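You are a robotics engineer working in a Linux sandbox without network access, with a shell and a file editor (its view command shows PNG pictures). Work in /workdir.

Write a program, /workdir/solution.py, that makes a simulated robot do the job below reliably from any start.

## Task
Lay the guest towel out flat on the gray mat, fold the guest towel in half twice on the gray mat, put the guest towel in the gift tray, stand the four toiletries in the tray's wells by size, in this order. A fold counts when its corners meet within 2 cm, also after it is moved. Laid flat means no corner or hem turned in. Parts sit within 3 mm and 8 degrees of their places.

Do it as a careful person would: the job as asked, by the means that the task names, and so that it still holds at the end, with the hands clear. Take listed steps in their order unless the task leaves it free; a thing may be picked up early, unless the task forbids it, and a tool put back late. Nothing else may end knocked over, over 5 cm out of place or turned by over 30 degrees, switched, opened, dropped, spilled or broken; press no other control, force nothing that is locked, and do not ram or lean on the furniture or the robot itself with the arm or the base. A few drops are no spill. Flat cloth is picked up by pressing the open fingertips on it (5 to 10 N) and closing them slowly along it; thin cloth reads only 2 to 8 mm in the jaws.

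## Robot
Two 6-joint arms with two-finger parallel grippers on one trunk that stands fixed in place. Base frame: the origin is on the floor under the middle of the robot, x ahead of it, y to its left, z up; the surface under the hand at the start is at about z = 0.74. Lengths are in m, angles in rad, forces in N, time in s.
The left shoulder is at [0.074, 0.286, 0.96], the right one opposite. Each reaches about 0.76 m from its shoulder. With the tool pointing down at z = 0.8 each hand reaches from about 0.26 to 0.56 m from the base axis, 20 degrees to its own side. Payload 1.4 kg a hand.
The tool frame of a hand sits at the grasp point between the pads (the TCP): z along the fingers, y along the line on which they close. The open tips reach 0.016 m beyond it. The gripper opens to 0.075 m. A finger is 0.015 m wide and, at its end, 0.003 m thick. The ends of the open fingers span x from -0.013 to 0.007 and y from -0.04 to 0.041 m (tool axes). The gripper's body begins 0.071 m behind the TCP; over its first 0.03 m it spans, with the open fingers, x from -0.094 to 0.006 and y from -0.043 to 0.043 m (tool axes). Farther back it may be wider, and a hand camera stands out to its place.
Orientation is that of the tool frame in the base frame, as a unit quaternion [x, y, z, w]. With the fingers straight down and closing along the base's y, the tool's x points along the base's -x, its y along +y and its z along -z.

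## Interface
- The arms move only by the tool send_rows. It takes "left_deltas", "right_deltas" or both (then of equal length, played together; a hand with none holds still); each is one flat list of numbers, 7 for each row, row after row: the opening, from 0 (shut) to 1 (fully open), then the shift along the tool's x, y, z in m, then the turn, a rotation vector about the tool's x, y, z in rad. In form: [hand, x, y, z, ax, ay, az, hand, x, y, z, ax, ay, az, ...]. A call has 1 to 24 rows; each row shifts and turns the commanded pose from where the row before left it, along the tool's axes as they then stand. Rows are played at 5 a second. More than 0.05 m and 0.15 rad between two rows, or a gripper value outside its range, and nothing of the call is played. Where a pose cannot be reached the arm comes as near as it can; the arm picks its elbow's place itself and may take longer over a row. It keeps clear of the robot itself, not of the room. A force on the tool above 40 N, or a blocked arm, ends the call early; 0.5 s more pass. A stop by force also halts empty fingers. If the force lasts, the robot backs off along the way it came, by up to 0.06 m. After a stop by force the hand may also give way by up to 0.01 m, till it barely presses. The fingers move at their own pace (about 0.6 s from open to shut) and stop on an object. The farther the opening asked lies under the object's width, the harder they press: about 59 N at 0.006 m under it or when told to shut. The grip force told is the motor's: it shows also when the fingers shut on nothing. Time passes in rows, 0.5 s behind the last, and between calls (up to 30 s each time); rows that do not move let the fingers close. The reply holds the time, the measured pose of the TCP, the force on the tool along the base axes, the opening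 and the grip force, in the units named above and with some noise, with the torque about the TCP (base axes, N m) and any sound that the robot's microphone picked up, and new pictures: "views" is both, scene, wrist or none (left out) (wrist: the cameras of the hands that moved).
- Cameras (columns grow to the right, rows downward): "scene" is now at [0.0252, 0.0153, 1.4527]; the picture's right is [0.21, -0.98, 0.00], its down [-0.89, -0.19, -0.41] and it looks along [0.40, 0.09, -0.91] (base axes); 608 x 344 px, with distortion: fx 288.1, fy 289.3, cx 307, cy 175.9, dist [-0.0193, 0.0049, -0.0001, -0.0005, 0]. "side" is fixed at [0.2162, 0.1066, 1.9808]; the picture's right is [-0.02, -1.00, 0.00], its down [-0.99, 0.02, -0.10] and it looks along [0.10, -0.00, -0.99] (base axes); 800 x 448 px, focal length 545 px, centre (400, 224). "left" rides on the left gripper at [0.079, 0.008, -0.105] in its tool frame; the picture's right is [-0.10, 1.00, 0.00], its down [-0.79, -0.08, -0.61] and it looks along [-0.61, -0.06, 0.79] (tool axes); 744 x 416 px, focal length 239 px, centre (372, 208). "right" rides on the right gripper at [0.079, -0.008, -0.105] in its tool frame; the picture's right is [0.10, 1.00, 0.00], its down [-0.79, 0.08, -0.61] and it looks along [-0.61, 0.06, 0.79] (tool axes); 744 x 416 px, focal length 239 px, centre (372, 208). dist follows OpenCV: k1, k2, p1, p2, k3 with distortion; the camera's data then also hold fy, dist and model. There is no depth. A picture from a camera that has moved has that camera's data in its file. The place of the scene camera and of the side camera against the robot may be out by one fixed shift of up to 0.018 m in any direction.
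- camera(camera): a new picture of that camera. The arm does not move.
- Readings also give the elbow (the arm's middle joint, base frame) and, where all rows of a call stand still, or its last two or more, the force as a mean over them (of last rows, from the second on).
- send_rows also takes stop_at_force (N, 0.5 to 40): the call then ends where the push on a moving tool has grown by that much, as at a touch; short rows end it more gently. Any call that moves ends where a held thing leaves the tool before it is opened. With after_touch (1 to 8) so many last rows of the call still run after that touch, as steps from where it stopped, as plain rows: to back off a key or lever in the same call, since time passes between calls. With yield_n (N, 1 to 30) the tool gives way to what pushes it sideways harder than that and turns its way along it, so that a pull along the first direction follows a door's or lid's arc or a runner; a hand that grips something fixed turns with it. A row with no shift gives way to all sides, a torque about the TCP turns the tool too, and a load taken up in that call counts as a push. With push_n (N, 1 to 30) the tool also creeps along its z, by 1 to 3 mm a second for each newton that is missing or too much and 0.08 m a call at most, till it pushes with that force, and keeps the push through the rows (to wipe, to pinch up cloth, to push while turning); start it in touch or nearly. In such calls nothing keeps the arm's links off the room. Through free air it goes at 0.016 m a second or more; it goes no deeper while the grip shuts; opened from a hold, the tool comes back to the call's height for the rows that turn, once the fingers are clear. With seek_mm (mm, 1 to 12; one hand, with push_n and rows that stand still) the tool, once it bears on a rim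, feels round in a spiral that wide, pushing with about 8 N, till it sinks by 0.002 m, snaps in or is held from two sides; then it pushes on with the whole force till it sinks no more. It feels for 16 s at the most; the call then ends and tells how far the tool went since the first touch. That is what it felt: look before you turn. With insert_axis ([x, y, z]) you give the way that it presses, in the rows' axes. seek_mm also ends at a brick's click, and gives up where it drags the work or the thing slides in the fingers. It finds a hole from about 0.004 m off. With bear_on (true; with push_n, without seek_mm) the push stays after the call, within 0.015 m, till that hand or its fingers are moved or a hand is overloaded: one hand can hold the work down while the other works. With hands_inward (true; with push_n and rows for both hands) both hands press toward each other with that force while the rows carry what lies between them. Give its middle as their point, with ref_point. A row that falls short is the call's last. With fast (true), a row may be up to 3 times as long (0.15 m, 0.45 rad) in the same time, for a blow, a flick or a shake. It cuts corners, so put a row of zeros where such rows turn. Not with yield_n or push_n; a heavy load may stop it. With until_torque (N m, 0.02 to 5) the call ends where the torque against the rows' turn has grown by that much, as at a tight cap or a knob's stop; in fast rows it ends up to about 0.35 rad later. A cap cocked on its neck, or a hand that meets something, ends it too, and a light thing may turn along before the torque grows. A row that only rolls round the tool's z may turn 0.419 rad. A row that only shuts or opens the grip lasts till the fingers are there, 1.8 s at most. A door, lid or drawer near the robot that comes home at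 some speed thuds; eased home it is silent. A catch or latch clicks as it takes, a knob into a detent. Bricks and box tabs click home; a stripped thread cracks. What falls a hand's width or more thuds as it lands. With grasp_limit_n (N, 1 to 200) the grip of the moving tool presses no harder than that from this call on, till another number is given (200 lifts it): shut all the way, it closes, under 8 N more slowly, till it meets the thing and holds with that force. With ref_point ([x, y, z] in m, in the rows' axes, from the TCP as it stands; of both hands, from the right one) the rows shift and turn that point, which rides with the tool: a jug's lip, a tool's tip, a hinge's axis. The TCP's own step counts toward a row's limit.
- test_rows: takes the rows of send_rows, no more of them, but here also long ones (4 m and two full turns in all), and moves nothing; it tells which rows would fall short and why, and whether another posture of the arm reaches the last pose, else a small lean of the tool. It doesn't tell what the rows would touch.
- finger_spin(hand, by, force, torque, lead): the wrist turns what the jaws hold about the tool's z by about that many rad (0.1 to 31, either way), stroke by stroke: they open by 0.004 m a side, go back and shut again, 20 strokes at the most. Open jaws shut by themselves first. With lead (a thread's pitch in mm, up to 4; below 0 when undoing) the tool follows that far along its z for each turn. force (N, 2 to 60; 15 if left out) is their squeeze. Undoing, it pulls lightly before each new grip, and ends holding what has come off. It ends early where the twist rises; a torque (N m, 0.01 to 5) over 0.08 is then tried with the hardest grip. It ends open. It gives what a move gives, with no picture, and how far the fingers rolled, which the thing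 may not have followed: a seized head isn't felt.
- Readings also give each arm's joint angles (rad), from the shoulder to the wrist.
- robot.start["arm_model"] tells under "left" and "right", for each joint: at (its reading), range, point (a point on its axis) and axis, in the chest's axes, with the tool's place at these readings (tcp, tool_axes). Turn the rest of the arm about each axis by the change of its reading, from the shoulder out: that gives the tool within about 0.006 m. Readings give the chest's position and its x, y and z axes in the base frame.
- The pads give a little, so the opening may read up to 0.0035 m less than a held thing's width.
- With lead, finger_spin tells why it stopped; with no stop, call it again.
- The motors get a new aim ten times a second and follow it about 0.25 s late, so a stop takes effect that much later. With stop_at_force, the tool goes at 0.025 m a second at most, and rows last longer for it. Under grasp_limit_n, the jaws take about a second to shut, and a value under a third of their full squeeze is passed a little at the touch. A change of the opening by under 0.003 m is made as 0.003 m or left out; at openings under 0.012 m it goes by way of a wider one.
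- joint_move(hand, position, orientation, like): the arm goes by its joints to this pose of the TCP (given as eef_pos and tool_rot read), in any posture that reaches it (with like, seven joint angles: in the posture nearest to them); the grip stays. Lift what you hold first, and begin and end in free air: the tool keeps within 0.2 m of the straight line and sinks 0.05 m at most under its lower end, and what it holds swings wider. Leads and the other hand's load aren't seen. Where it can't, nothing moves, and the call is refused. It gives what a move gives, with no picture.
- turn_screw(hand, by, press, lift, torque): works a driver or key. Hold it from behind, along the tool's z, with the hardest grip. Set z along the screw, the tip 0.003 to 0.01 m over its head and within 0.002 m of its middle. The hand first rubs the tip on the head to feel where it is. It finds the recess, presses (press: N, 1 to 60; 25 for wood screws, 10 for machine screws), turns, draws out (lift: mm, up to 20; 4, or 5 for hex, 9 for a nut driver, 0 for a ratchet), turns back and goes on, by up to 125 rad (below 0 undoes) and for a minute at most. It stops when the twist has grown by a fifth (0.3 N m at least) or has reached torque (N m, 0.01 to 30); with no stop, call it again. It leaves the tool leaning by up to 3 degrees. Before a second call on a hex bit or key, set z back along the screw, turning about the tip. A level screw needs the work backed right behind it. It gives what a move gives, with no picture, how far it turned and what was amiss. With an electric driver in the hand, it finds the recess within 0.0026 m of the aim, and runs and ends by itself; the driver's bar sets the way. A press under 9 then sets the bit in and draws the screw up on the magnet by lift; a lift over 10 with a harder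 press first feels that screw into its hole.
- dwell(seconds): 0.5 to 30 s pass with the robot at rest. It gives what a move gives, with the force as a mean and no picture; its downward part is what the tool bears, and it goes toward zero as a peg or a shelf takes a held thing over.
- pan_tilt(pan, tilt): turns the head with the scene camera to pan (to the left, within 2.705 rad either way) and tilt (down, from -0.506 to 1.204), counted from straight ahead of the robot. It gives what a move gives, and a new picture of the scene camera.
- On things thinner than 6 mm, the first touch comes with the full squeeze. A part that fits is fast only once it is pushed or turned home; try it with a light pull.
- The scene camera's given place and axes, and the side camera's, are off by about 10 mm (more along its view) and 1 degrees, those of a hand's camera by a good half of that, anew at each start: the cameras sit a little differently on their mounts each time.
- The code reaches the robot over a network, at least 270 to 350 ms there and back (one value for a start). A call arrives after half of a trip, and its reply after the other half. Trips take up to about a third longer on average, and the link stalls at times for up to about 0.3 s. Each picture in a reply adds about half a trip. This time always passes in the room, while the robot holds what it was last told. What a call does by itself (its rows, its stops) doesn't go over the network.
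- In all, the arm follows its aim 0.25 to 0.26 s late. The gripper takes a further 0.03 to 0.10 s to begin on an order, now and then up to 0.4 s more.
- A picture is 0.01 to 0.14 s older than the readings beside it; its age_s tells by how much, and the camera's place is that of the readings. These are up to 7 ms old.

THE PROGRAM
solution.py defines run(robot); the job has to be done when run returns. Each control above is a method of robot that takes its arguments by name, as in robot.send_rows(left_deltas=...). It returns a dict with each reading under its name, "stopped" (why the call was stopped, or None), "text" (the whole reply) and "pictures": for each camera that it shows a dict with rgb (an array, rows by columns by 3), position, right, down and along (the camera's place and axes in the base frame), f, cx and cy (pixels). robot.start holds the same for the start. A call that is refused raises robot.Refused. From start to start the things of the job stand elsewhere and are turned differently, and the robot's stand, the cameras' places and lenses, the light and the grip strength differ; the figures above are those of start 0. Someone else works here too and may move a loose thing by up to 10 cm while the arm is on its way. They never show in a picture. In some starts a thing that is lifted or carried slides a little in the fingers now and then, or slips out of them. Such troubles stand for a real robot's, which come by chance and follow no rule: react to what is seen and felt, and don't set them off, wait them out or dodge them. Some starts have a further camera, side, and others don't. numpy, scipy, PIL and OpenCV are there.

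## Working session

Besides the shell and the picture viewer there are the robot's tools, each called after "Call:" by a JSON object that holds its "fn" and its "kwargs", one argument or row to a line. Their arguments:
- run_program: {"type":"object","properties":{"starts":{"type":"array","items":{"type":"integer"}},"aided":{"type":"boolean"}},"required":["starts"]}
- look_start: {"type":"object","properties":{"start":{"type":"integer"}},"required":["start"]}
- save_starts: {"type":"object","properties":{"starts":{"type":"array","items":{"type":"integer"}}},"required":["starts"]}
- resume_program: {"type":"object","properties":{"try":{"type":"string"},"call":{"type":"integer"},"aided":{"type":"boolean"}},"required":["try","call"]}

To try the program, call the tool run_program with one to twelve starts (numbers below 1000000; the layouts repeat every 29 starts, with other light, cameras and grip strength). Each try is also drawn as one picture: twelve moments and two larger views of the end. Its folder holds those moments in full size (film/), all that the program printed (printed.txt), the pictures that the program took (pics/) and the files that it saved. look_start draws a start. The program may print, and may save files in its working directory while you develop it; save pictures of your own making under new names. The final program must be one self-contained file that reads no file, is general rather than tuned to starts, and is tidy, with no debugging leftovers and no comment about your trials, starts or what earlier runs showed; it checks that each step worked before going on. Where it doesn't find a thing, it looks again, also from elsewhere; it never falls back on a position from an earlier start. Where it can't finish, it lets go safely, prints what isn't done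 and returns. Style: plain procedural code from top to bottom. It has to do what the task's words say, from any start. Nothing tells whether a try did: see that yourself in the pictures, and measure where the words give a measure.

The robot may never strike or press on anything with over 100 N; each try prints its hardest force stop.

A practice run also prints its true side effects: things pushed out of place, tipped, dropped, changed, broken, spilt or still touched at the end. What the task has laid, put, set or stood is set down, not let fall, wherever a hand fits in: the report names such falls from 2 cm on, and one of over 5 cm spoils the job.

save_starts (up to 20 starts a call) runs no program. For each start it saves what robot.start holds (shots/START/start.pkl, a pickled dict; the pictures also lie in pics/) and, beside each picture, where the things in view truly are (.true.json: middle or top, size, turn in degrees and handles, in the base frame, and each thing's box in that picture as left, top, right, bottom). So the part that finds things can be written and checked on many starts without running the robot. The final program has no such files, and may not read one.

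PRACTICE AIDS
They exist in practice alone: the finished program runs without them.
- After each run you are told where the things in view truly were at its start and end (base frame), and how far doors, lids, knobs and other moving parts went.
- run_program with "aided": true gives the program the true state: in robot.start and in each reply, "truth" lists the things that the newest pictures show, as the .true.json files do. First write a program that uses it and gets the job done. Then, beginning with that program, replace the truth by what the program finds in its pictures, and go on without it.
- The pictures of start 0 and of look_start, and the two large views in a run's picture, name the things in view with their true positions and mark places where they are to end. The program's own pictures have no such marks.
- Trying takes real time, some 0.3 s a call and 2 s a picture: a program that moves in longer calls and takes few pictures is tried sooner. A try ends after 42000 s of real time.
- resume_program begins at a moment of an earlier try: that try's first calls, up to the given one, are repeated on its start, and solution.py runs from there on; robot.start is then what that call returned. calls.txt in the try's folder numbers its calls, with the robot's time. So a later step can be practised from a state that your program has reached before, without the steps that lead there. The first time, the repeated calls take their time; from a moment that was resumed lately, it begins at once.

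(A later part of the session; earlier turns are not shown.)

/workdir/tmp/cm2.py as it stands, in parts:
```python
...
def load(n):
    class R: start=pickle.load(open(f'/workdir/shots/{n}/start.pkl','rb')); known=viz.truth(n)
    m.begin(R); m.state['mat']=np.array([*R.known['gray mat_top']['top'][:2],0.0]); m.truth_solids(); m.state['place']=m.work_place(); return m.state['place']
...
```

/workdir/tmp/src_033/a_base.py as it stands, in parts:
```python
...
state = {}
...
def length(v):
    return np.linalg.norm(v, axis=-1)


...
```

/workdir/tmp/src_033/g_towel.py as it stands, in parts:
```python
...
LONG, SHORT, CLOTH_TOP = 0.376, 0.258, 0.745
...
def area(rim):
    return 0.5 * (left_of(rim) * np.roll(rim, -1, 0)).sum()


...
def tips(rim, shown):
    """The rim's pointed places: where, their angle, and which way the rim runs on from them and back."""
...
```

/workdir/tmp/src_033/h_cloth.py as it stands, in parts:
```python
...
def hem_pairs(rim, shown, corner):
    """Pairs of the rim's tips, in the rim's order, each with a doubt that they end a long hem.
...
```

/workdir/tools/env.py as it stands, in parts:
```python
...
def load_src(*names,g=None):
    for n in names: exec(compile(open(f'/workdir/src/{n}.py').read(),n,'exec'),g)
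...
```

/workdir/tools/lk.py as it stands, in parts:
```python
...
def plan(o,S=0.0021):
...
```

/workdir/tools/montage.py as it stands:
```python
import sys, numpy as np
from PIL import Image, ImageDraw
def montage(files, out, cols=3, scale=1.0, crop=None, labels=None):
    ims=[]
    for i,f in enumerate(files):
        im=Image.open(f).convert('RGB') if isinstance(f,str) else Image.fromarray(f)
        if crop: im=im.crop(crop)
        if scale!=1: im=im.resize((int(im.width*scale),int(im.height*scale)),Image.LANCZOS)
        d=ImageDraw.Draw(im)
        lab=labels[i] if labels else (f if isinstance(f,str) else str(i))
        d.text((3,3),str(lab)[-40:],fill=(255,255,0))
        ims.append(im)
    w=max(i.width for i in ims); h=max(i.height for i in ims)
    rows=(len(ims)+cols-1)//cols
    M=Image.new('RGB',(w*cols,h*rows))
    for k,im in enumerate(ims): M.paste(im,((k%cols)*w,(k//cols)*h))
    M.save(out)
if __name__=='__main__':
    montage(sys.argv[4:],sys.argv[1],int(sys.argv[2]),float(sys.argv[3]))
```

View /workdir/tmp/lk1.png

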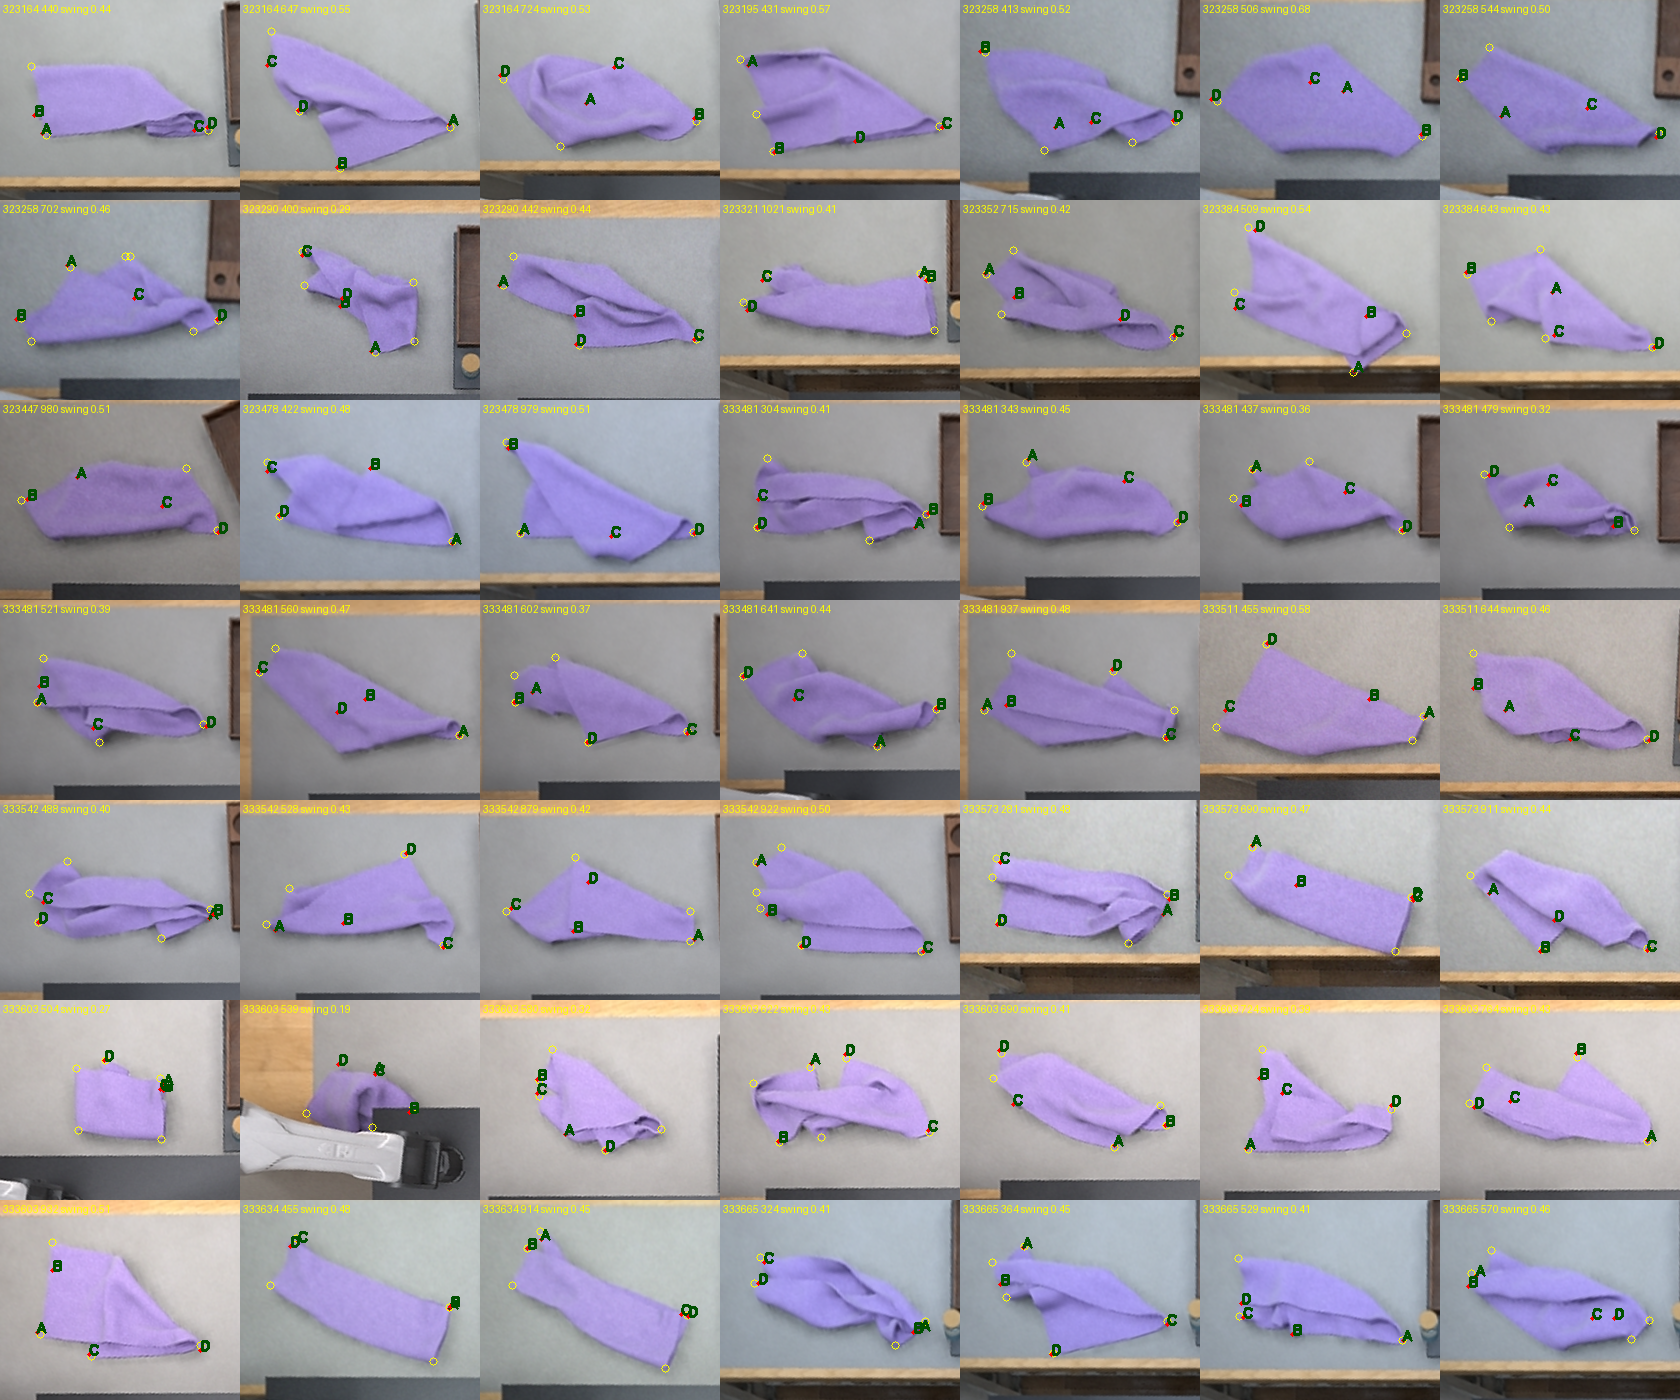

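```bash
cd /workdir; cat > tools/ac2.py <<'EOF'
# ac2.py KIND out.png: before/after plan views of flattening actions (tmp/acts.pkl, tmp/looks2.pkl)
import sys; sys.path.insert(0,'/workdir/tools')
from lk import *
A=pickle.load(open('/workdir/tmp/acts.pkl','rb')); ims,labs=[],[]; by={(o['run'][-4:],o['t']):o for o in L}
for a in A:
    s=''.join(sorted(a['at'].get('l','-')+a['at'].get('r','-')))
    if a['kind']=='spread' and eval(sys.argv[1]):
        o,p=by.get((a['run'],a['t'])),by.get((a['run'],a['t']+a['dt']))
        if o and p:
            ims+=[plan(o),plan(p)]; labs+=['%s %d l%s r%s %.2f'%(a['run'],a['t'],a['at']['l'],a['at']['r'],a['op']),'-> %.2f stage %s'%(a['after'],a['span'])]
k=int(sys.argv[3]) if len(sys.argv)>3 else 0
print(len(ims)//2); montage(ims[k*2:k*2+48],sys.argv[2],8,1.0,labels=labs[k*2:k*2+48])
EOF
python tools/ac2.py "s in('AC','BD')" tmp/lk2.png
```

```text
16
```

View /workdir/tmp/lk2.png

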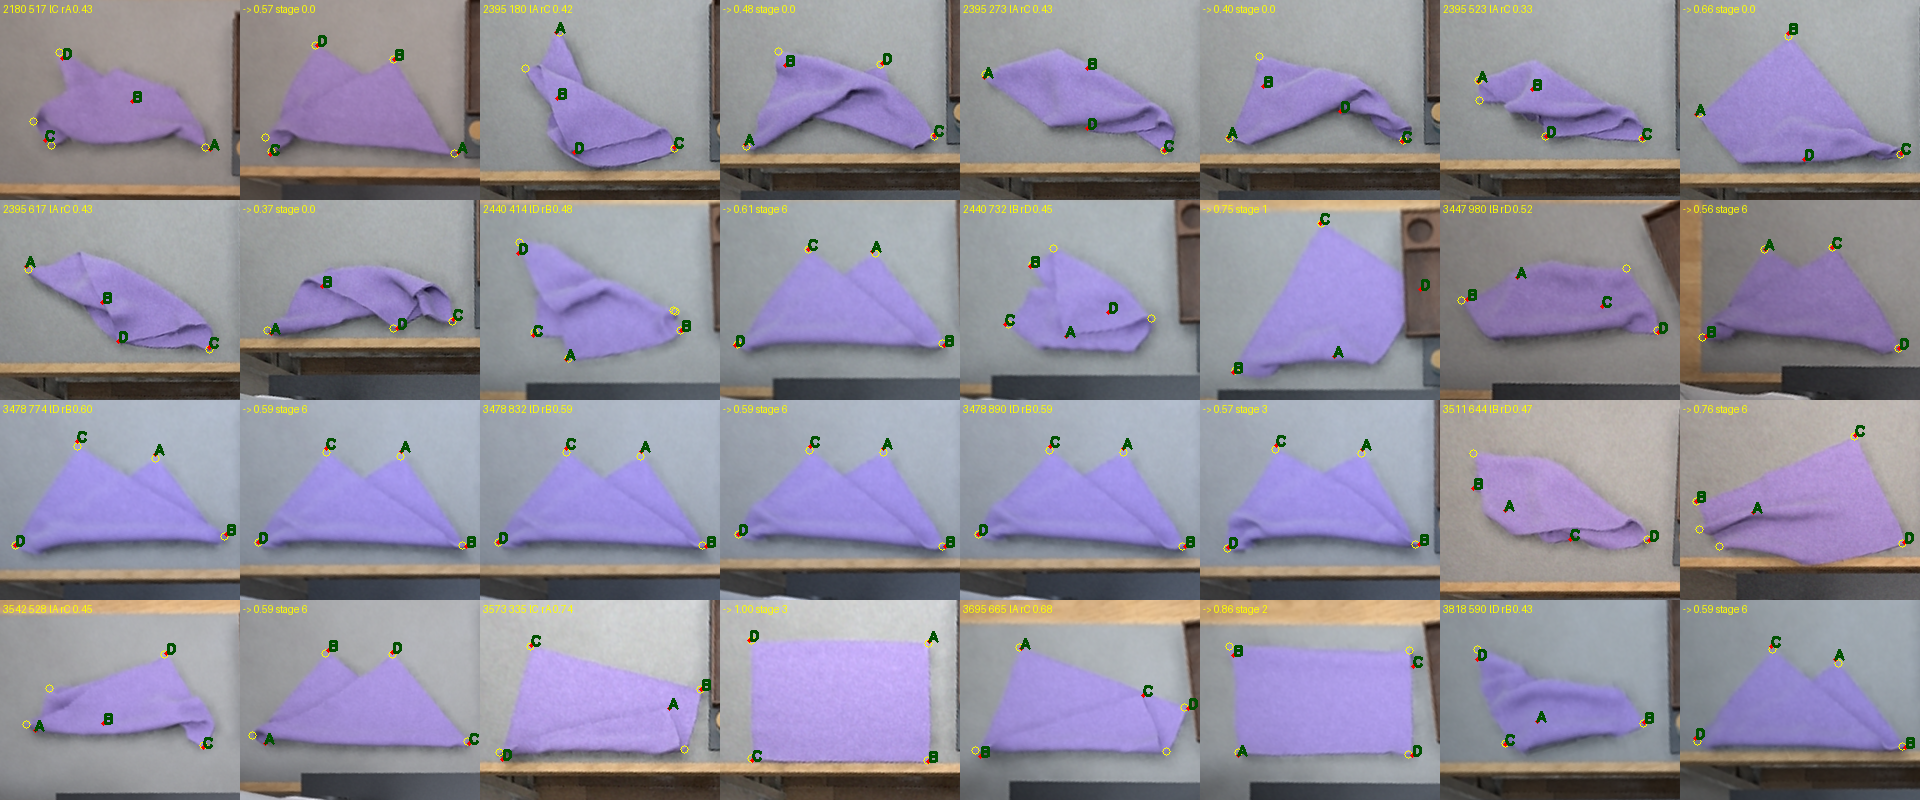

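```bash
cd /workdir; cat > tools/dg.py <<'EOF'
import sys; sys.path.insert(0,'/workdir/tools')
from lk import *
load_src('h_cloth',g=globals())
def who(o,p):
    d=length(o['c'][:,:2]-p); return ''.join('ABCD'[i] for i in np.argsort(d) if d[i]<0.03) or '-'
def kind(o,a,b):
    s=''.join(sorted(who(o,a['at'])+who(o,b['at'])))
    return {'BC':'LONG','AD':'LONG','AC':'diag','BD':'diag','AB':'short','CD':'short','--':'none'}.get(s) or ('one' if len(s)==2 else 'multi')
rows=[]
for o in L:
    op=area(o['rim'])/LONG/SHORT
    if o['prev']!='swing' or (op>0.585 and not o['again']): continue
    state.clear(); state.update(o['st'])
    P=sorted(hem_pairs(o['rim'],o['shown'],o['corner']),key=lambda p:p[0]); T=tips(o['rim'],o['shown'])
    if not T: continue
    a=min(T,key=lambda t:length(t['at']-o['corner'])); b=max(T,key=lambda t:length(t['at']-o['corner']))
    (w,h)=sorted(cv2.minAreaRect(o['rim'].astype(np.float32))[1])
    rows.append((P[0][0] if P else 9,kind(o,*P[0][1:]) if P else '',length(P[0][1]['at']-P[0][2]['at']) if P else 0,kind(o,a,b),length(a['at']-o['corner']),length(a['at']-b['at']),op,area(o['rim'])/w/h,any(kind(o,p[1],p[2])=='LONG' for p in P),o['run'][-4:],o['t']))
rows.sort()
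import collections
for lo,hi in ((-9,-0.5),(-0.5,-0.2),(-0.2,0.1),(0.1,0.5),(0.5,1),(1,1.5),(1.5,10)):
    R=[r for r in rows if lo<=r[0]<hi]; print(lo,hi,len(R),'best',dict(collections.Counter(r[1] for r in R)),'| far tip',dict(collections.Counter(r[3] for r in R)),'| any long',sum(r[8] for r in R))
for lo,hi in ((0,0.25),(0.25,0.3),(0.3,0.33),(0.33,0.36),(0.36,0.39),(0.39,0.6)):
    R=[r for r in rows if lo<=r[5]<hi]; print('reach',lo,hi,len(R),dict(collections.Counter(r[3] for r in R)),'no tip at corner',sum(r[4]>0.07 for r in R))
for lo,hi in ((0,0.6),(0.6,0.66),(0.66,0.72),(0.72,0.78),(0.78,1)):
    R=[r for r in rows if lo<=r[7]<hi and r[5]>0.3]; print('fill',lo,hi,len(R),dict(collections.Counter(r[3] for r in R)))
for lo,hi in ((0,0.18),(0.18,0.22),(0.22,0.26),(0.26,0.3),(0.3,0.34),(0.34,0.38),(0.38,0.5)):
    R=[r for r in rows if lo<=r[2]<hi and r[0]<1.5]; print('chord',lo,hi,len(R),dict(collections.Counter(r[1] for r in R)))
EOF
python tools/dg.py
```

```text
-9 -0.5 19 best {'LONG': 6, 'none': 3, 'one': 6, 'diag': 2, 'short': 2} | far tip {'diag': 7, 'none': 3, 'LONG': 2, 'one': 7} | any long 16
-0.5 -0.2 58 best {'LONG': 14, 'none': 10, 'one': 14, 'multi': 7, 'diag': 4, 'short': 9} | far tip {'one': 32, 'multi': 8, 'LONG': 3, 'diag': 12, 'none': 3} | any long 28
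-0.2 0.1 31 best {'short': 4, 'one': 7, 'LONG': 7, 'none': 8, 'diag': 4, 'multi': 1} | far tip {'one': 10, 'diag': 12, 'none': 6, 'multi': 1, 'LONG': 2} | any long 17
0.1 0.5 19 best {'none': 3, 'LONG': 3, 'diag': 3, 'one': 8, 'short': 2} | far tip {'multi': 1, 'diag': 5, 'one': 10, 'none': 2, 'LONG': 1} | any long 11
0.5 1 23 best {'multi': 1, 'one': 15, 'LONG': 5, 'diag': 2} | far tip {'multi': 1, 'one': 11, 'diag': 9, 'none': 1, 'LONG': 1} | any long 9
1 1.5 23 best {'one': 14, 'diag': 3, 'none': 5, 'LONG': 1} | far tip {'diag': 6, 'one': 10, 'LONG': 1, 'none': 5, 'multi': 1} | any long 5
1.5 10 17 best {'one': 6, 'LONG': 1, 'none': 6, '': 4} | far tip {'diag': 8, 'one': 7, 'none': 1, 'multi': 1} | any long 1
reach 0 0.25 10 {'none': 3, 'multi': 2, 'one': 5} no tip at corner 3
reach 0.25 0.3 14 {'none': 8, 'one': 4, 'diag': 1, 'multi': 1} no tip at corner 2
reach 0.3 0.33 19 {'none': 3, 'one': 11, 'multi': 2, 'LONG': 2, 'diag': 1} no tip at corner 4
reach 0.33 0.36 22 {'none': 3, 'LONG': 5, 'one': 14} no tip at corner 1
reach 0.36 0.39 62 {'diag': 16, 'one': 33, 'LONG': 3, 'multi': 6, 'none': 4} no tip at corner 0
reach 0.39 0.6 63 {'diag': 41, 'one': 20, 'multi': 2} no tip at corner 1
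fill 0 0.6 25 {'diag': 11, 'one': 10, 'LONG': 4}
fill 0.6 0.66 48 {'diag': 21, 'LONG': 3, 'one': 22, 'none': 2}
fill 0.66 0.72 52 {'none': 5, 'diag': 21, 'one': 22, 'multi': 3, 'LONG': 1}
fill 0.72 0.78 27 {'one': 20, 'diag': 4, 'multi': 2, 'none': 1}
fill 0.78 1 14 {'one': 4, 'multi': 5, 'none': 2, 'LONG': 2, 'diag': 1}
chord 0 0.18 10 {'none': 3, 'one': 4, 'multi': 1, 'short': 2}
chord 0.18 0.22 6 {'LONG': 1, 'short': 4, 'none': 1}
chord 0.22 0.26 22 {'short': 10, 'LONG': 2, 'multi': 1, 'none': 4, 'one': 5}
chord 0.26 0.3 28 {'none': 6, 'one': 16, 'LONG': 3, 'short': 1, 'diag': 2}
chord 0.3 0.34 35 {'LONG': 13, 'none': 4, 'one': 14, 'diag': 3, 'multi': 1}
chord 0.34 0.38 58 {'LONG': 17, 'one': 18, 'multi': 6, 'none': 10, 'diag': 7}
chord 0.38 0.5 14 {'diag': 6, 'one': 7, 'none': 1}
```

```bash
cd /workdir; python - <<'EOF'
import pickle,numpy as np
A=pickle.load(open('tmp/acts.pkl','rb'))
R=[]
for a in A:
    if a['kind'] in('spread',) and len(a['spots'])==2:
        s=''.join(sorted(a['at']['l']+a['at']['r'])); d=np.linalg.norm(a['spots']['l']-a['spots']['r'])
        if d<0.25: R.append((round(d,2),a['run'],a['first'],a['prev'],s,a['op'],a['after']))
for r in sorted(R): print(*r,end=' | ')
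print()
import collections
print(collections.Counter((a['first'],a['prev'],len(a['spots'])) for a in A if a['kind']=='MISS' and a['r'] in('032','033','030') and a['op']>0.3))
EOF
```

```text
0.13 2088 False swing -BC 0.5 0.7 | 0.17 2440 False swing BD 0.45 0.75 | 0.19 1392 True spread AD 0.86 0.9 | 0.19 2211 False swing -A 0.38 0.48 | 0.19 3227 True swing BC 0.65 0.82 | 0.19 3481 False spread -C 0.79 0.82 | 0.2 2750 False swing -- 0.45 0.87 | 0.21 2180 True swing -- 0.64 0.8 | 0.21 3447 True swing BC 0.73 0.8 | 0.22 2000 True swing BC 0.6 0.89 | 0.22 2180 True swing -D 0.29 0.55 | 0.22 2241 False swing -A 0.35 0.43 | 0.22 3352 True swing BC 0.63 1.0 | 0.23 1529 True swing BC 0.59 0.87 | 0.23 1819 True swing BC 0.62 0.83 | 0.23 2119 False swing -B 0.4 0.57 | 0.23 2365 False swing -A 0.36 0.43 | 0.23 3384 False slide AD 0.76 0.99 | 0.23 3695 True swing BC 0.63 0.99 | 0.24 1596 True swing BC 0.62 0.82 | 0.24 1663 True swing BC 0.65 0.82 | 0.24 1886 True swing BC 0.6 1.0 | 0.24 2211 True swing BC 0.64 1.0 | 0.24 2334 True swing -C 0.61 0.85 | 0.24 2546 True swing BC 0.62 0.85 | 0.24 3164 False swing -B 0.55 0.75 | 0.24 3481 True swing BC 0.7 0.85 | 0.25 1559 True swing BC 0.61 1.0 | 0.25 1695 True swing BC 0.64 0.82 | 0.25 1743 True swing BC 0.63 0.83 | 0.25 1866 True swing BC 0.67 0.85 | 0.25 1968 True swing BC 0.65 0.85 | 0.25 2611 True swing BC 0.65 0.94 | 
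Counter({(False, 'swing', 1): 11, (False, 'MISS', 1): 4, (True, 'swing', 2): 3, (False, 'slide', 1): 3, (True, 'spread', 1): 2, (True, 'swing', 1): 1, (False, '-', 1): 1, (False, 'swing', 2): 1, (True, 'slide', 1): 1, (True, 'MISS', 2): 1})
```

```bash
cd /workdir; python tools/fl.py 033_start3542 528 765 | cut -c1-220; python tools/fl.py 033_start3818 590 760 | cut -c1-220;  python tools/ac2.py "a['r'] in ('032','033') and a['op']>0.74 and a['after']<0.93" tmp/lk2.png
```

```text
528 open0.45 pair -C -0.38 0.35; lw7.5 rw4.9 lack0.3 lack0.8 lack0.5 lack0.2 lack0.3 lack0.6 lack0.6 spread 
586 open0.59 pair D- 0.6 55.59; pair DB 0.91 55.59; pair CB 1.45 0.1; lw6.1 rw3.8 lack-0.2 lack0.6 lack0.8 lack1.6 spread 
644 open0.57 pair BC 0.21 0.15; lw2.9 rw2.9 lack-0.1 lack0.3 lack0.5 lack1.5 spread 
707 open0.96 pair BC -0.68 25.96; pair DA -0.18 0.84; lw4.6 rw4.1 lack-0.2 lack0.2 lack0.2 lack1.3 spread 
761 open0.99 FLAT 

590 open0.43 pair B- 0.18 0.35; lw4.1 rw5.7 lack-0.4 lack-0.0 lack0.2 lack0.7 lack0.4 lack0.4 lack0.5 spread 
648 open0.59 pair BC 0.56 0.1; lw5.7 rw2.4 lack0.3 lack0.4 lack1.0 spread 
700 open0.96 pair CB -0.7 0.15; lw6.2 rw2.7 lack-0.0 lack0.1 lack1.0 spread 
752 open0.99 FLAT 
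30
```

View /workdir/tmp/lk2.png

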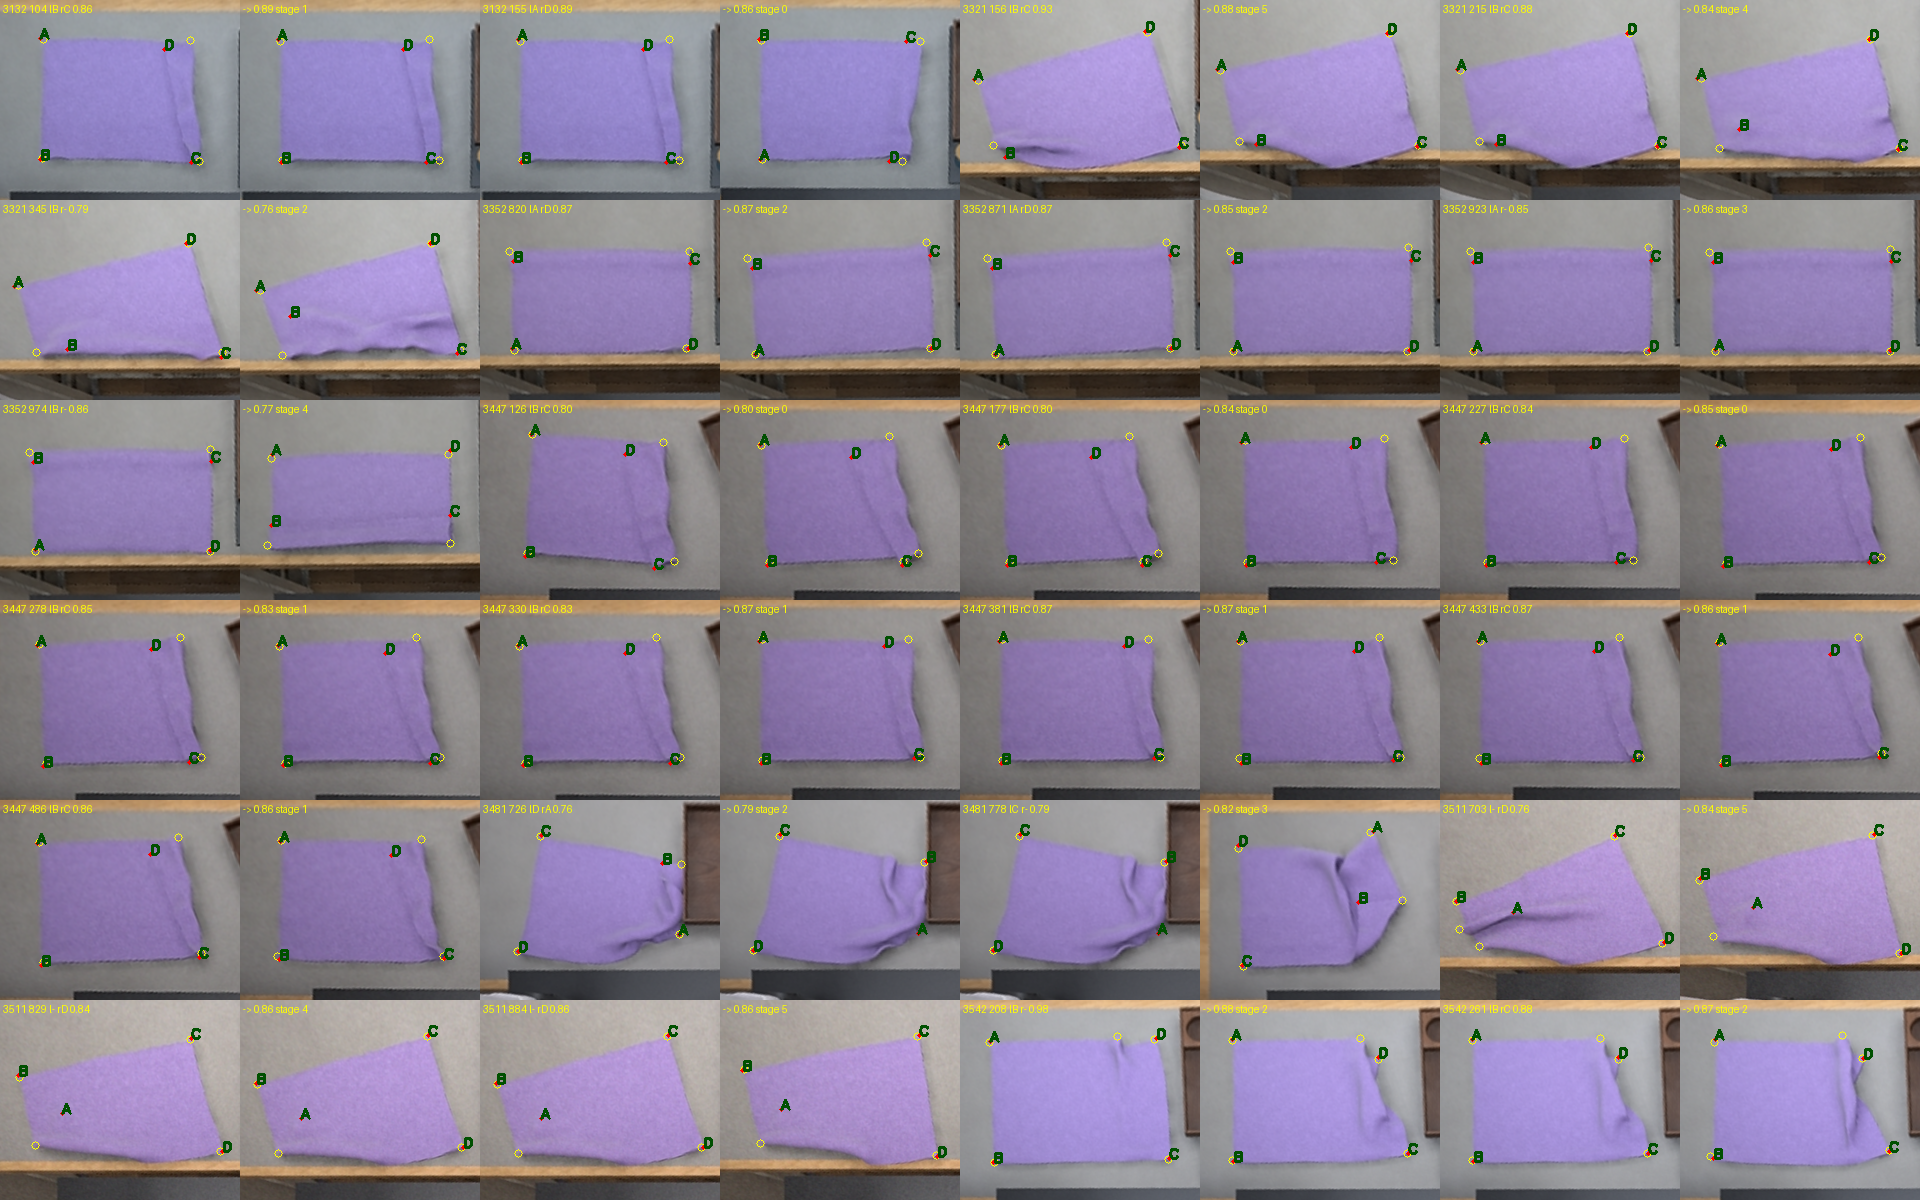

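```bash
cd /workdir; awk '/^\[504\] look/,/^\[542\]/' runs/033_start3603/log.txt | cut -c1-230 | head -50; cat src/b_move.py
```

```text
[504] look TOWEL [[0.332, 0.145, 0.791], [0.321, 0.147, 0.749], [0.322, 0.153, 0.743], [0.384, 0.271, 0.751]] open 0.27 top 0.791 edges [0.043 0.009 0.134 0.142] diag [0.05  0.139]
[504] uneven [12.2344 13.1527  0.5537  1.9306  0.    ] 0.26478228599702985 askew 0 0 0.089
  #201 t=507.6 real=1006 send_rows {'left_deltas': 9, 'fast': True, 'views': 'wrist'} l [0.2653, 0.3212, 0.8078] F[-5.0, -0.4, 2.0] w0.075 g0.0   ['237_left.png']
[508] drift left [-0.0035 -0.006 ] [ 0.1308 -0.2     0.    ] [0.2584 0.3024]
  #202 t=509.2 real=1009 send_rows {'left_deltas': 3} l [0.257, 0.318, 0.762] F[0.2, 2.0, 11.2] w0.0386 g0.0   []
  #203 t=511.7 real=1019 send_rows {'left_deltas': 8} l [0.2575, 0.3234, 0.7617] F[3.8, 3.6, 6.6] w0.0378 g0.1   []
  #204 t=514.1 real=1026 send_rows {'left_deltas': 8} l [0.2594, 0.3252, 0.762] F[-0.2, 1.6, 8.4] w0.0378 g0.0   []
  #205 t=516.6 real=1034 send_rows {'push_n': 6.5, 'insert_axis': [-0.1757526794390793, 0.08761944539407725, 0.9805273216279152], 'left_deltas': 8} l [0.2594, 0.3254, 0.7613] F[-2.0, 0.2, 12.0] w0.0378 g0.6   []
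[517] down left [ 0.0002 -0.0006  0.0082] [ 0.1274 -0.104  -0.2032] [-2.0, 0.2, 12.0]
  #206 t=518.9 real=1042 send_rows {'grasp_limit_n': 200, 'left_deltas': 7} l [0.2583, 0.3214, 0.7612] F[-0.7, 1.6, 12.6] w0.0154 g14.4   []
  #207 t=520.6 real=1049 send_rows {'grasp_limit_n': 200, 'left_deltas': 4} l [0.2557, 0.3178, 0.7628] F[-2.7, 2.6, 9.1] w0.0078 g32.7   []
[521] closed left [-0.0047  0.003   0.0114] 0.0078 [-2.7, 2.6, 9.1]
[521] anchor [0.3001 0.1423 0.2033] [ 0.0049 -0.0972] 0.0 [0.2033 0.     0.    ]
  #208 t=526.4 real=1065 send_rows {'left_deltas': 24} l [0.367, 0.5202, 1.2201] F[-2.8, -2.6, -6.1] w0.005 g53.2   []
  #209 t=532.0 real=1079 send_rows {'left_deltas': 24} l [0.3229, 0.1935, 0.7961] F[-3.8, 2.5, 1.9] w0.0046 g52.9   []
  #210 t=533.1 real=1084 send_rows {'left_deltas': 1} l [0.3204, 0.1838, 0.782] F[-2.1, 3.7, 12.9] w0.0046 g52.5   []
  #211 t=534.6 real=1090 send_rows {'left_deltas': 3} l [0.3179, 0.1917, 0.7758] F[3.6, 6.4, 30.8] w0.0046 g53.4   []
[535] set left [-0.0006  0.023   0.0038] [0.3145 0.1718] [0.2033 0.     0.    ]
  #212 t=536.1 real=1095 send_rows {'left_deltas': 21} l [0.32, 0.1927, 0.7767] F[3.5, 2.1, 22.8] w0.0046 g53.4 stopped in row 4 (left hand): the force on the tool passed its limit at 45 N (the readings  []
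  #213 t=539.4 real=1104 send_rows {'left_deltas': 12, 'fast': True} l [0.0694, 0.5782, 0.9725] F[0.2, -5.2, -2.1] w0.075 g0.1   []
  #214 t=None real=1105 camera {'camera': 'scene'}   ['251_scene.png']
[539] look TOWEL [[0.257, 0.496, 0.747], [0.173, 0.424, 0.746], [0.253, 0.495, 0.743], [0.273, 0.574, 0.744]] open 0.26 top 0.809 edges [0.111 0.107 0.081 0.08 ] diag [0.006 0.18 ]
[539] uneven [15.4    14.0555  0.8913  2.6417  0.    ] 0.19322117763483063 askew 0 0 0.277
  #215 t=543.5 real=1108 send_rows {'left_deltas': 13, 'fast': True, 'views': 'wrist'} l [0.1816, 0.654, 0.8152] F[-0.5, -0.4, 2.7] w0.075 g0.0   ['252_left.png']
[544] drift left [-0.0065  0.002 ] [-0.4266  0.      0.    ] [0.1787 0.6096]
  #216 t=545.2 real=1109 send_rows {'left_deltas': 3} l [0.1719, 0.6525, 0.7664] F[0.6, -1.1, 3.8] w0.0379 g0.4   []
  #217 t=547.6 real=1115 send_rows {'left_deltas': 8} l [0.1759, 0.6581, 0.7676] F[-3.0, -5.4, 3.0] w0.0378 g0.4   []
  #218 t=550.0 real=1121 send_rows {'left_deltas': 8} l [0.1761, 0.6541, 0.7679] F[-2.2, -3.6, 1.5] w0.0378 g0.0   []
  #219 t=552.4 real=1128 send_rows {'push_n': 6.5, 'left_deltas': 8} l [0.1758, 0.6546, 0.7637] F[0.2, -0.6, 9.1] w0.0378 g0.3   []
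[552] down left [-0.0015 -0.0002  0.0041] [-0.4375 -0.092  -0.019 ] [0.2, -0.6, 9.1]
  #220 t=555.1 real=1136 send_rows {'grasp_limit_n': 200, 'left_deltas': 7} l [0.1711, 0.6483, 0.7619] F[0.3, 1.0, 3.6] w0.0141 g6.2 stopped in row 7 (left hand): the held thing left the tool; the commanded pose is now the   []
  #221 t=556.7 real=1141 send_rows {'grasp_limit_n': 200, 'left_deltas': 4} l [0.1687, 0.6472, 0.7613] F[0.0, -3.7, 6.6] w0.0053 g38.1   []
[557] closed left [-0.003   0.0043  0.0056] 0.0053 [0.0, -3.7, 6.6]
[557] anchor [0.3001 0.1423 0.2033] [ 0.1031 -0.3892] 0.0 [0.2033 0.     0.    ]
  #222 t=562.5 real=1157 send_rows {'left_deltas': 24} l [0.3314, 0.5324, 1.1569] F[-0.4, 1.5, -3.4] w0.0046 g34.9   []
  #223 t=568.2 real=1170 send_rows {'left_deltas': 24} l [0.3335, 0.2563, 0.8688] F[-0.8, 0.0, 2.3] w0.0046 g35.5   []
  #224 t=570.0 real=1174 send_rows {'left_deltas': 5} l [0.3128, 0.1723, 0.7798] F[-4.6, 2.2, 1.7] w0.0046 g34.1   []
  #225 t=571.4 real=1177 send_rows {'left_deltas': 3} l [0.3123, 0.177, 0.7707] F[4.2, -1.5, 1.2] w0.0046 g35.2   []
[571] set left [-0.0059  0.0087 -0.0016] [0.3145 0.1718] [0.2033 0.     0.    ]
  #226 t=576.5 real=1190 send_rows {'left_deltas': 21} l [0.325, 0.1523, 0.8267] F[0.9, -0.4, -3.6] w0.0384 g0.0   []
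  #227 t=579.5 real=1192 send_rows {'left_deltas': 11, 'fast': True} l [0.0781, 0.5732, 0.9737] F[1.2, -0.3, -1.9] w0.0749 g0.0   []
  #228 t=None real=1193 camera {'camera': 'scene'}   ['266_scene.png']
[580] look TOWEL [[0.312, 0.34, 0.761], [0.429, 0.4, 0.749], [0.399, 0.399, 0.746], [0.279, 0.258, 0.751]] open 0.34 top 0.782 edges [0.132 0.03  0.185 0.089] diag [0.106 0.207]
[580] uneven [11.9804 11.35    2.3704  1.8735  0.    ] 0.3192932541646027 askew 0 0 0.03
  #229 t=584.4 real=1196 send_rows {'left_deltas': 17, 'fast': True, 'views': 'wrist'} l [0.3981, 0.3775, 0.8233] F[-0.2, 0.4, 2.9] w0.0749 g0.0   ['267_left.png']
[584] drift left [-0.0025 -0.001 ] [-1.2847  0.      0.    ] [0.3719 0.369 ]
  #230 t=586.0 real=1197 send_rows {'left_deltas': 3} l [0.3942, 0.3783, 0.7699] F[0.7, -0.3, 2.4] w0.0386 g0.1   []
  #231 t=588.5 real=1200 send_rows {'left_deltas': 8} l [0.3996, 0.3813, 0.7664] F[-5.9, -0.8, 3.0] w0.0386 g0.0   []
  #232 t=590.9 real=1204 send_rows {'left_deltas': 8} l [0.3958, 0.3813, 0.768] F[-1.6, 0.6, 2.2] w0.0386 g0.0   []
  #233 t=593.3 real=1208 send_rows {'push_n': 6.5, 'left_deltas': 8} l [0.3954, 0.3816, 0.76] F[-1.3, -0.5, 11.0] w0.0386 g0.0   []

# ---------------------------------------------------------------- moving

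def reading(hand, reply=None):
    reply = reply or state["reply"]
    return np.array(reply[hand + "_eef_pos"]), Rotation.from_quat(reply[hand + "_tool_rot"]).as_matrix()


def measured(hand):
    return true_pose(hand, *reading(hand))


def fingertip(hand):
    p, R = measured(hand)
    return p + R[:, 2] * TIP


def grip_width(hand):
    return state["reply"][hand + "_grip_width"]


def begin(robot):
    state.clear()
    state.update(robot=robot, reply=robot.start, head=np.zeros(6), cast={}, solids={}, things={}, berth=0.0, began=time.monotonic())
    state["error"] = {h: np.zeros(13) for h in HANDS}
    state["mount"] = {h: np.zeros(3) for h in HANDS}
    state["sent"] = {h: reading(h) for h in HANDS}
    state["aim"] = {h: reading(h) for h in HANDS}
    state["jaw"] = {h: min(grip_width(h), JAW) for h in HANDS}


def spent():
    """The share of its time that the job has used."""
    return max(state["reply"]["time_s"] / V["limit"], (time.monotonic() - state["began"]) / 36000)


def step(p=None, R=None, jaw=None, rows=1):
    """One leg of a path; what is left out stays as it was."""
    return p, R, jaw, rows


def move(paths, speed=0.045, views=None, **options):
    """Play paths of equally many legs, one for each hand that moves; speed is in m a row.

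    Returns whether they were played to their end."""
    fast = speed > 0.045
    spin = 0.33 if fast else 0.125
    poses = {h: [(*state["aim"][h], state["jaw"][h])] for h in paths}
    for legs in zip(*paths.values()):
        ends, count = {}, 1
        for hand, (p, R, jaw, rows) in zip(paths, legs):
            p0, R0, jaw0 = poses[hand][-1]
            shift = np.zeros(3) if p is None else np.asarray(p, float) - p0
            twist = np.zeros(3) if R is None else turn_vector(R0.T @ R)
            ends[hand] = shift, twist, 0.0 if jaw is None else jaw - jaw0
            count = max(count, rows, int(np.ceil(max(length(shift) / speed, length(twist) / spin) - 1e-6)))
        for hand, (shift, twist, widen) in ends.items():
            p0, R0, jaw0 = poses[hand][-1]
            poses[hand] += [(p0 + shift * t, R0 @ turn(twist * t), jaw0 + widen * t)
                            for t in np.arange(1, count + 1) / count]
    total, first, misses = len(next(iter(poses.values()))) - 1, 0, 0
    while first < total:
        last = min(first + 24, total)
        call, sent = dict(options), {}
        for hand, track in poses.items():
            rows, sent[hand] = [], [state["sent"][hand]]
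            for before, (p, R, jaw) in zip(track[first:last], track[first + 1:last + 1]):
                p0, R0 = sent[hand][-1]
                still = length(p - before[0]) < 1e-9 and np.abs(R - before[1]).max() < 1e-9
                p1, R1 = (p0, R0) if still else reading_for(hand, p, R)
                shift, twist = R0.T @ (p1 - p0), turn_vector(R0.T @ R1) * (not still)
                scale = 1 / max(1, length(shift) / (0.149 if fast else 0.0495), length(twist) / (0.44 if fast else 0.148))
                rows += [np.clip(jaw / JAW, 0, 1), *shift * scale, *twist * scale]
                sent[hand].append((p0 + R0 @ shift * scale, R0 @ turn(twist * scale)))
            call[hand + "_deltas"] = [float(v) for v in rows]
        if fast:
            call["fast"] = True
        if views and last == total:
            call["views"] = views
        reply = state["reply"] = state["robot"].send_rows(**call)
        short = {h: int(row) for h, row in re.findall(r"(left|right) hand out of reach.*?row (\d+)", reply["text"])}
        played = min(short.values(), default=last - first)
        for hand, track in poses.items():
            state["sent"][hand] = sent[hand][played]
            state["aim"][hand], state["jaw"][hand] = track[first + played][:2], track[first + played][2]
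            p, R = reading(hand)
            astray = length(p - sent[hand][played][0]) > (0.05 if state["jaw"][hand] == 0 else 0.03)
            if reply["stopped"] or hand in short or "push_n" in options or astray:
                row = np.argmin([length(q - p) + 0.1 * length(turn_vector(R.T @ Q)) - 1e-6 * k
                                 for k, (q, Q) in enumerate(sent[hand])])
                state["sent"][hand] = p, R if hand in short or reply["stopped"] else sent[hand][row][1]
                state["aim"][hand] = true_pose(hand, *state["sent"][hand])
                if reply["stopped"]:
                    state["jaw"][hand] = track[first + max(row, 1)][2]
        first, misses = first + max(played, 1), misses + bool(short)
        if reply["stopped"] or misses > 8:
            return False
    return all(length(state["aim"][h][0] - track[-1][0]) < 0.015 for h, track in poses.items()) or not short


def correct(goals, views=None, gain=1.0):
    """Aim the soft arms past their goals (position and axes) by what they miss.

    Each joint comes to rest from the same side every time, so that its friction repeats."""
    paths = {}
    for hand, (p, R) in goals.items():
        (now_p, now_R), (aim_p, aim_R) = measured(hand), state["aim"][hand]
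        shift, twist = p - now_p, turn_vector(R @ now_R.T)
        aim_p = aim_p + shift * min(gain, 0.04 / max(length(shift), 1e-9))
        aim_R = turn(twist * min(0.8 * gain, 0.15 / max(length(twist), 1e-9))) @ aim_R
        back = true_pose(hand, aim_p, aim_R, np.array([1, -1, -1, 1, -1, 1, 0, 0, 0, 0]) * 0.012)
        paths[hand] = [step(*back, rows=2), step(), step(aim_p, aim_R, rows=2), step(rows=3)]
    return move(paths, views=views)


def settle(goals, within=0.002, tries=2):
    for _ in range(tries):
        off = {h: (p, R) for h, (p, R) in goals.items()
               if length(p - measured(h)[0]) > within or length(turn_vector(R @ measured(h)[1].T)) > 0.025}
        if not off or not correct(off):
            break
```

```bash
cd /workdir; cat tools/cr.py | head -40; python tools/cr.py 033 force3 squeeze3 | cut -c1-260; grep -h 'passed its limit' runs/033_*/log.txt | cut -c1-200 | head -20
```

```text
# cr.py RUNS : per carry into the tray: grip data and change of the layers' offsets
import sys,re,glob,numpy as np
sys.path.insert(0,'/workdir'); import solution as m
keys=[a for a in sys.argv[1:] if not a[0].isdigit()]
for d in sorted(sum([glob.glob(f'/workdir/runs/{r}_*') for r in sys.argv[1:] if r[0].isdigit()],[])):
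    order=None; on=False
    for l in open(d+'/log.txt'):
        if l.startswith('  #'): continue
        g=re.match(r'\[\d+\] packet \[(.*?)\] \[(.*?)\]',l)
        if g: pk=np.array(g[1].split(),float); half=np.array(g[2].split(),float)
        if re.match(r"\[\d+\] \{",l): V=eval(l[l.index('{'):])
        g=re.match(r'\[\d+\] carry (\w+) (\S+) \[(.*?)\] \[(.*?)\] (\S+) (\S+) \[(.*?)\]',l)
        if g: on=True; s=f'{d[-4:]} {g[1][0]}{int(g[2]):+d} '+' '.join(str(V.get(k)) for k in keys); before=m.in_frame(last[:,:2],pk); z0=last[:,2]; slope=g[6]
        g=re.match(r'\[\d+\] down \w+ \[(.*?)\] \[(.*?)\] \[(.*?)\]',l)
        if g and on: e=np.array(g[1].split(),float); a=np.array(g[2].split(),float); s+=' dz%+.1f cant%.2f scoop%+.1f F%.0f'%(1000*e[2],abs(a[1]),1000*(e[2]+V.get('rise3',.0144)/2-abs(np.sin(a[1]))*(V['depth3']+.0186)/2),eval(g[3])[2])
        g=re.match(r'\[\d+\] closed \w+ \[(.*?)\] (\S+) \[(.*?)\]',l)
        if g and on: s+=' | dz%+.1f w%.1f F%.0f'%(1000*float(g[1].split()[2]),1000*float(g[2]),eval(g[3])[2])
        g=re.match(r'\[\d+\] slip \[(.*?)\] \[(.*?)\] (\S+)',l)
        if g and on: s+=' | h%.1f c%.2f sl%s w%.1f'%(100*float(g[1].split()[2]),abs(float(g[2].split()[1])),slope,1000*float(g[3]))
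        g=re.match(r'\[(\d+)\] ([\w ]+) TOWEL (\[\[.*?\]\]) open',l)
        if 'STATE askew' in l: on=False
        if not g: continue
        c=np.array(eval(g[3]))
        if g[2]=='fold1':
            y=np.argsort(c[:,1]); R=y[:2][np.argsort(c[y[:2],2])]; L=y[2:][np.argsort(c[y[2:],2])]; order=[L[0],L[1],R[1],R[0]][::-1]
        if order is None: continue
        last=c=c[order]
        if g[2]=='after tray' and on:
            o=m.in_frame(c[:,:2],pk); D=100*((o-o[0])-(before-before[0]))[1:]; on=False
            print(s,'| al %+.1f %+.1f %+.1f ac %+.1f %+.1f %+.1f'%(*D[:,0],*D[:,1]),'span %.1f'%(100*m.widest(o)))
3511 l+1 6.5 200 dz+0.9 cant0.21 scoop+0.9 F11 | dz+4.3 w9.0 F7 | h3.0 c0.70 sl0.75 w8.4 | al +1.3 +1.5 +1.7 ac +0.1 +1.0 +2.0 span 1.8
3573 l+1 10 200 dz+0.8 cant0.21 scoop+1.0 F13 | dz+3.2 w9.0 F7 | h3.0 c0.70 sl1.1 w8.2 | al +2.2 +2.0 +2.3 ac +0.4 +0.9 +1.7 span 2.6
3603 l+1 6.5 12 dz-0.0 cant0.21 scoop+0.0 F12 | dz-0.3 w19.4 F5 | h3.4 c0.71 sl0.75 w14.1 | al +0.7 +0.3 +1.0 ac +0.8 +0.4 +1.2 span 1.0
3634 l+1 6.5 200 dz-0.3 cant0.20 scoop-0.1 F10 | dz+0.0 w12.4 F5 | h3.4 c0.56 sl0.45 w8.4 | al +1.7 +2.0 +2.5 ac -0.5 -0.2 +0.0 span 2.0
3634 l+1 10 12 dz-1.0 cant0.21 scoop-0.9 F13 | dz+0.3 w14.0 F7 | h3.0 c0.56 sl0.45 w10.4 | al +1.9 +2.0 +2.7 ac +0.3 +0.8 +1.6 span 2.4
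3695 l+1 10 200 dz-0.5 cant0.21 scoop-0.5 F12 | dz+3.1 w8.3 F8 | h2.9 c0.76 sl0.45 w7.9 | al +2.1 +2.1 +2.3 ac +0.8 +1.4 +2.2 span 2.6
3788 l-1 10 12 dz-1.3 cant0.20 scoop-0.9 F9 | dz-2.9 w19.2 F1 | h3.1 c0.75 sl0.45 w8.1 | al +6.8 -2.3 +1.0 ac -4.8 -4.4 -3.6 span 8.5
3818 l+1 10 200 dz+0.7 cant0.21 scoop+0.6 F12 | dz+2.1 w9.7 F8 | h3.3 c0.71 sl0.75 w8.6 | al +1.4 +1.6 +2.3 ac -0.2 -0.5 -0.4 span 2.8
  #164 t=412.8 real=789 send_rows {'grasp_limit_n': 200, 'left_deltas': 4} l [0.2564, 0.2053, 0.7606] F[-1.5, -1.3, 0.8] w0.0065 g27.3 stopped in row 2 (left hand): the force on the tool passed its li
  #212 t=536.1 real=1095 send_rows {'left_deltas': 21} l [0.32, 0.1927, 0.7767] F[3.5, 2.1, 22.8] w0.0046 g53.4 stopped in row 4 (left hand): the force on the tool passed its limit at 45 N (the readin
  #40 t=88.6 real=183 send_rows {'grasp_limit_n': 200, 'left_deltas': 4} l [0.4015, 0.419, 0.761] F[0.6, -0.3, 0.4] w0.0017 g55.4 stopped in row 2 (left hand): the force on the tool passed its limit a
  #348 t=869.6 real=1808 send_rows {'grasp_limit_n': 200, 'left_deltas': 4} l [0.2515, 0.3042, 0.7604] F[-5.4, -0.6, 14.1] w0.0048 g22.6 stopped in row 3 (left hand): the force on the tool passed its 
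  #167 t=425.7 real=874 send_rows {'grasp_limit_n': 200, 'left_deltas': 4} l [0.2779, 0.3502, 0.7583] F[0.0, 1.6, 0.8] w0.0039 g8.5 stopped in row 2 (left hand): the force on the tool passed its limit
  #240 t=615.1 real=1233 send_rows {'push_n': 6.5, 'insert_axis': [-0.3464644013737138, 0.08899205554588056, 0.9338323364664949], 'left_deltas': 8} l [0.2221, 0.2286, 0.7578] F[1.6, 5.5, 2.3] w0.0378 
  #240 t=641.1 real=1181 send_rows {'push_n': 10, 'insert_axis': [-0.20280919663626112, 0.21707467065544037, 0.9548544481331102], 'left_deltas': 11} l [0.3106, 0.2881, 0.7632] F[0.6, 2.3, 4.9] w0.0688
  #242 t=646.1 real=1196 send_rows {'grasp_limit_n': 200, 'left_deltas': 12} l [0.3258, 0.2887, 0.7657] F[1.5, 1.3, -3.0] w0.0241 g1.1 stopped in row 12 (left hand): the force on the tool passed its l
  #243 t=647.6 real=1201 send_rows {'grasp_limit_n': 12, 'left_deltas': 4} l [0.3227, 0.2872, 0.7625] F[-0.5, 0.7, 0.9] w0.0192 g9.4 stopped in row 3 (left hand): the force on the tool passed its limi
```

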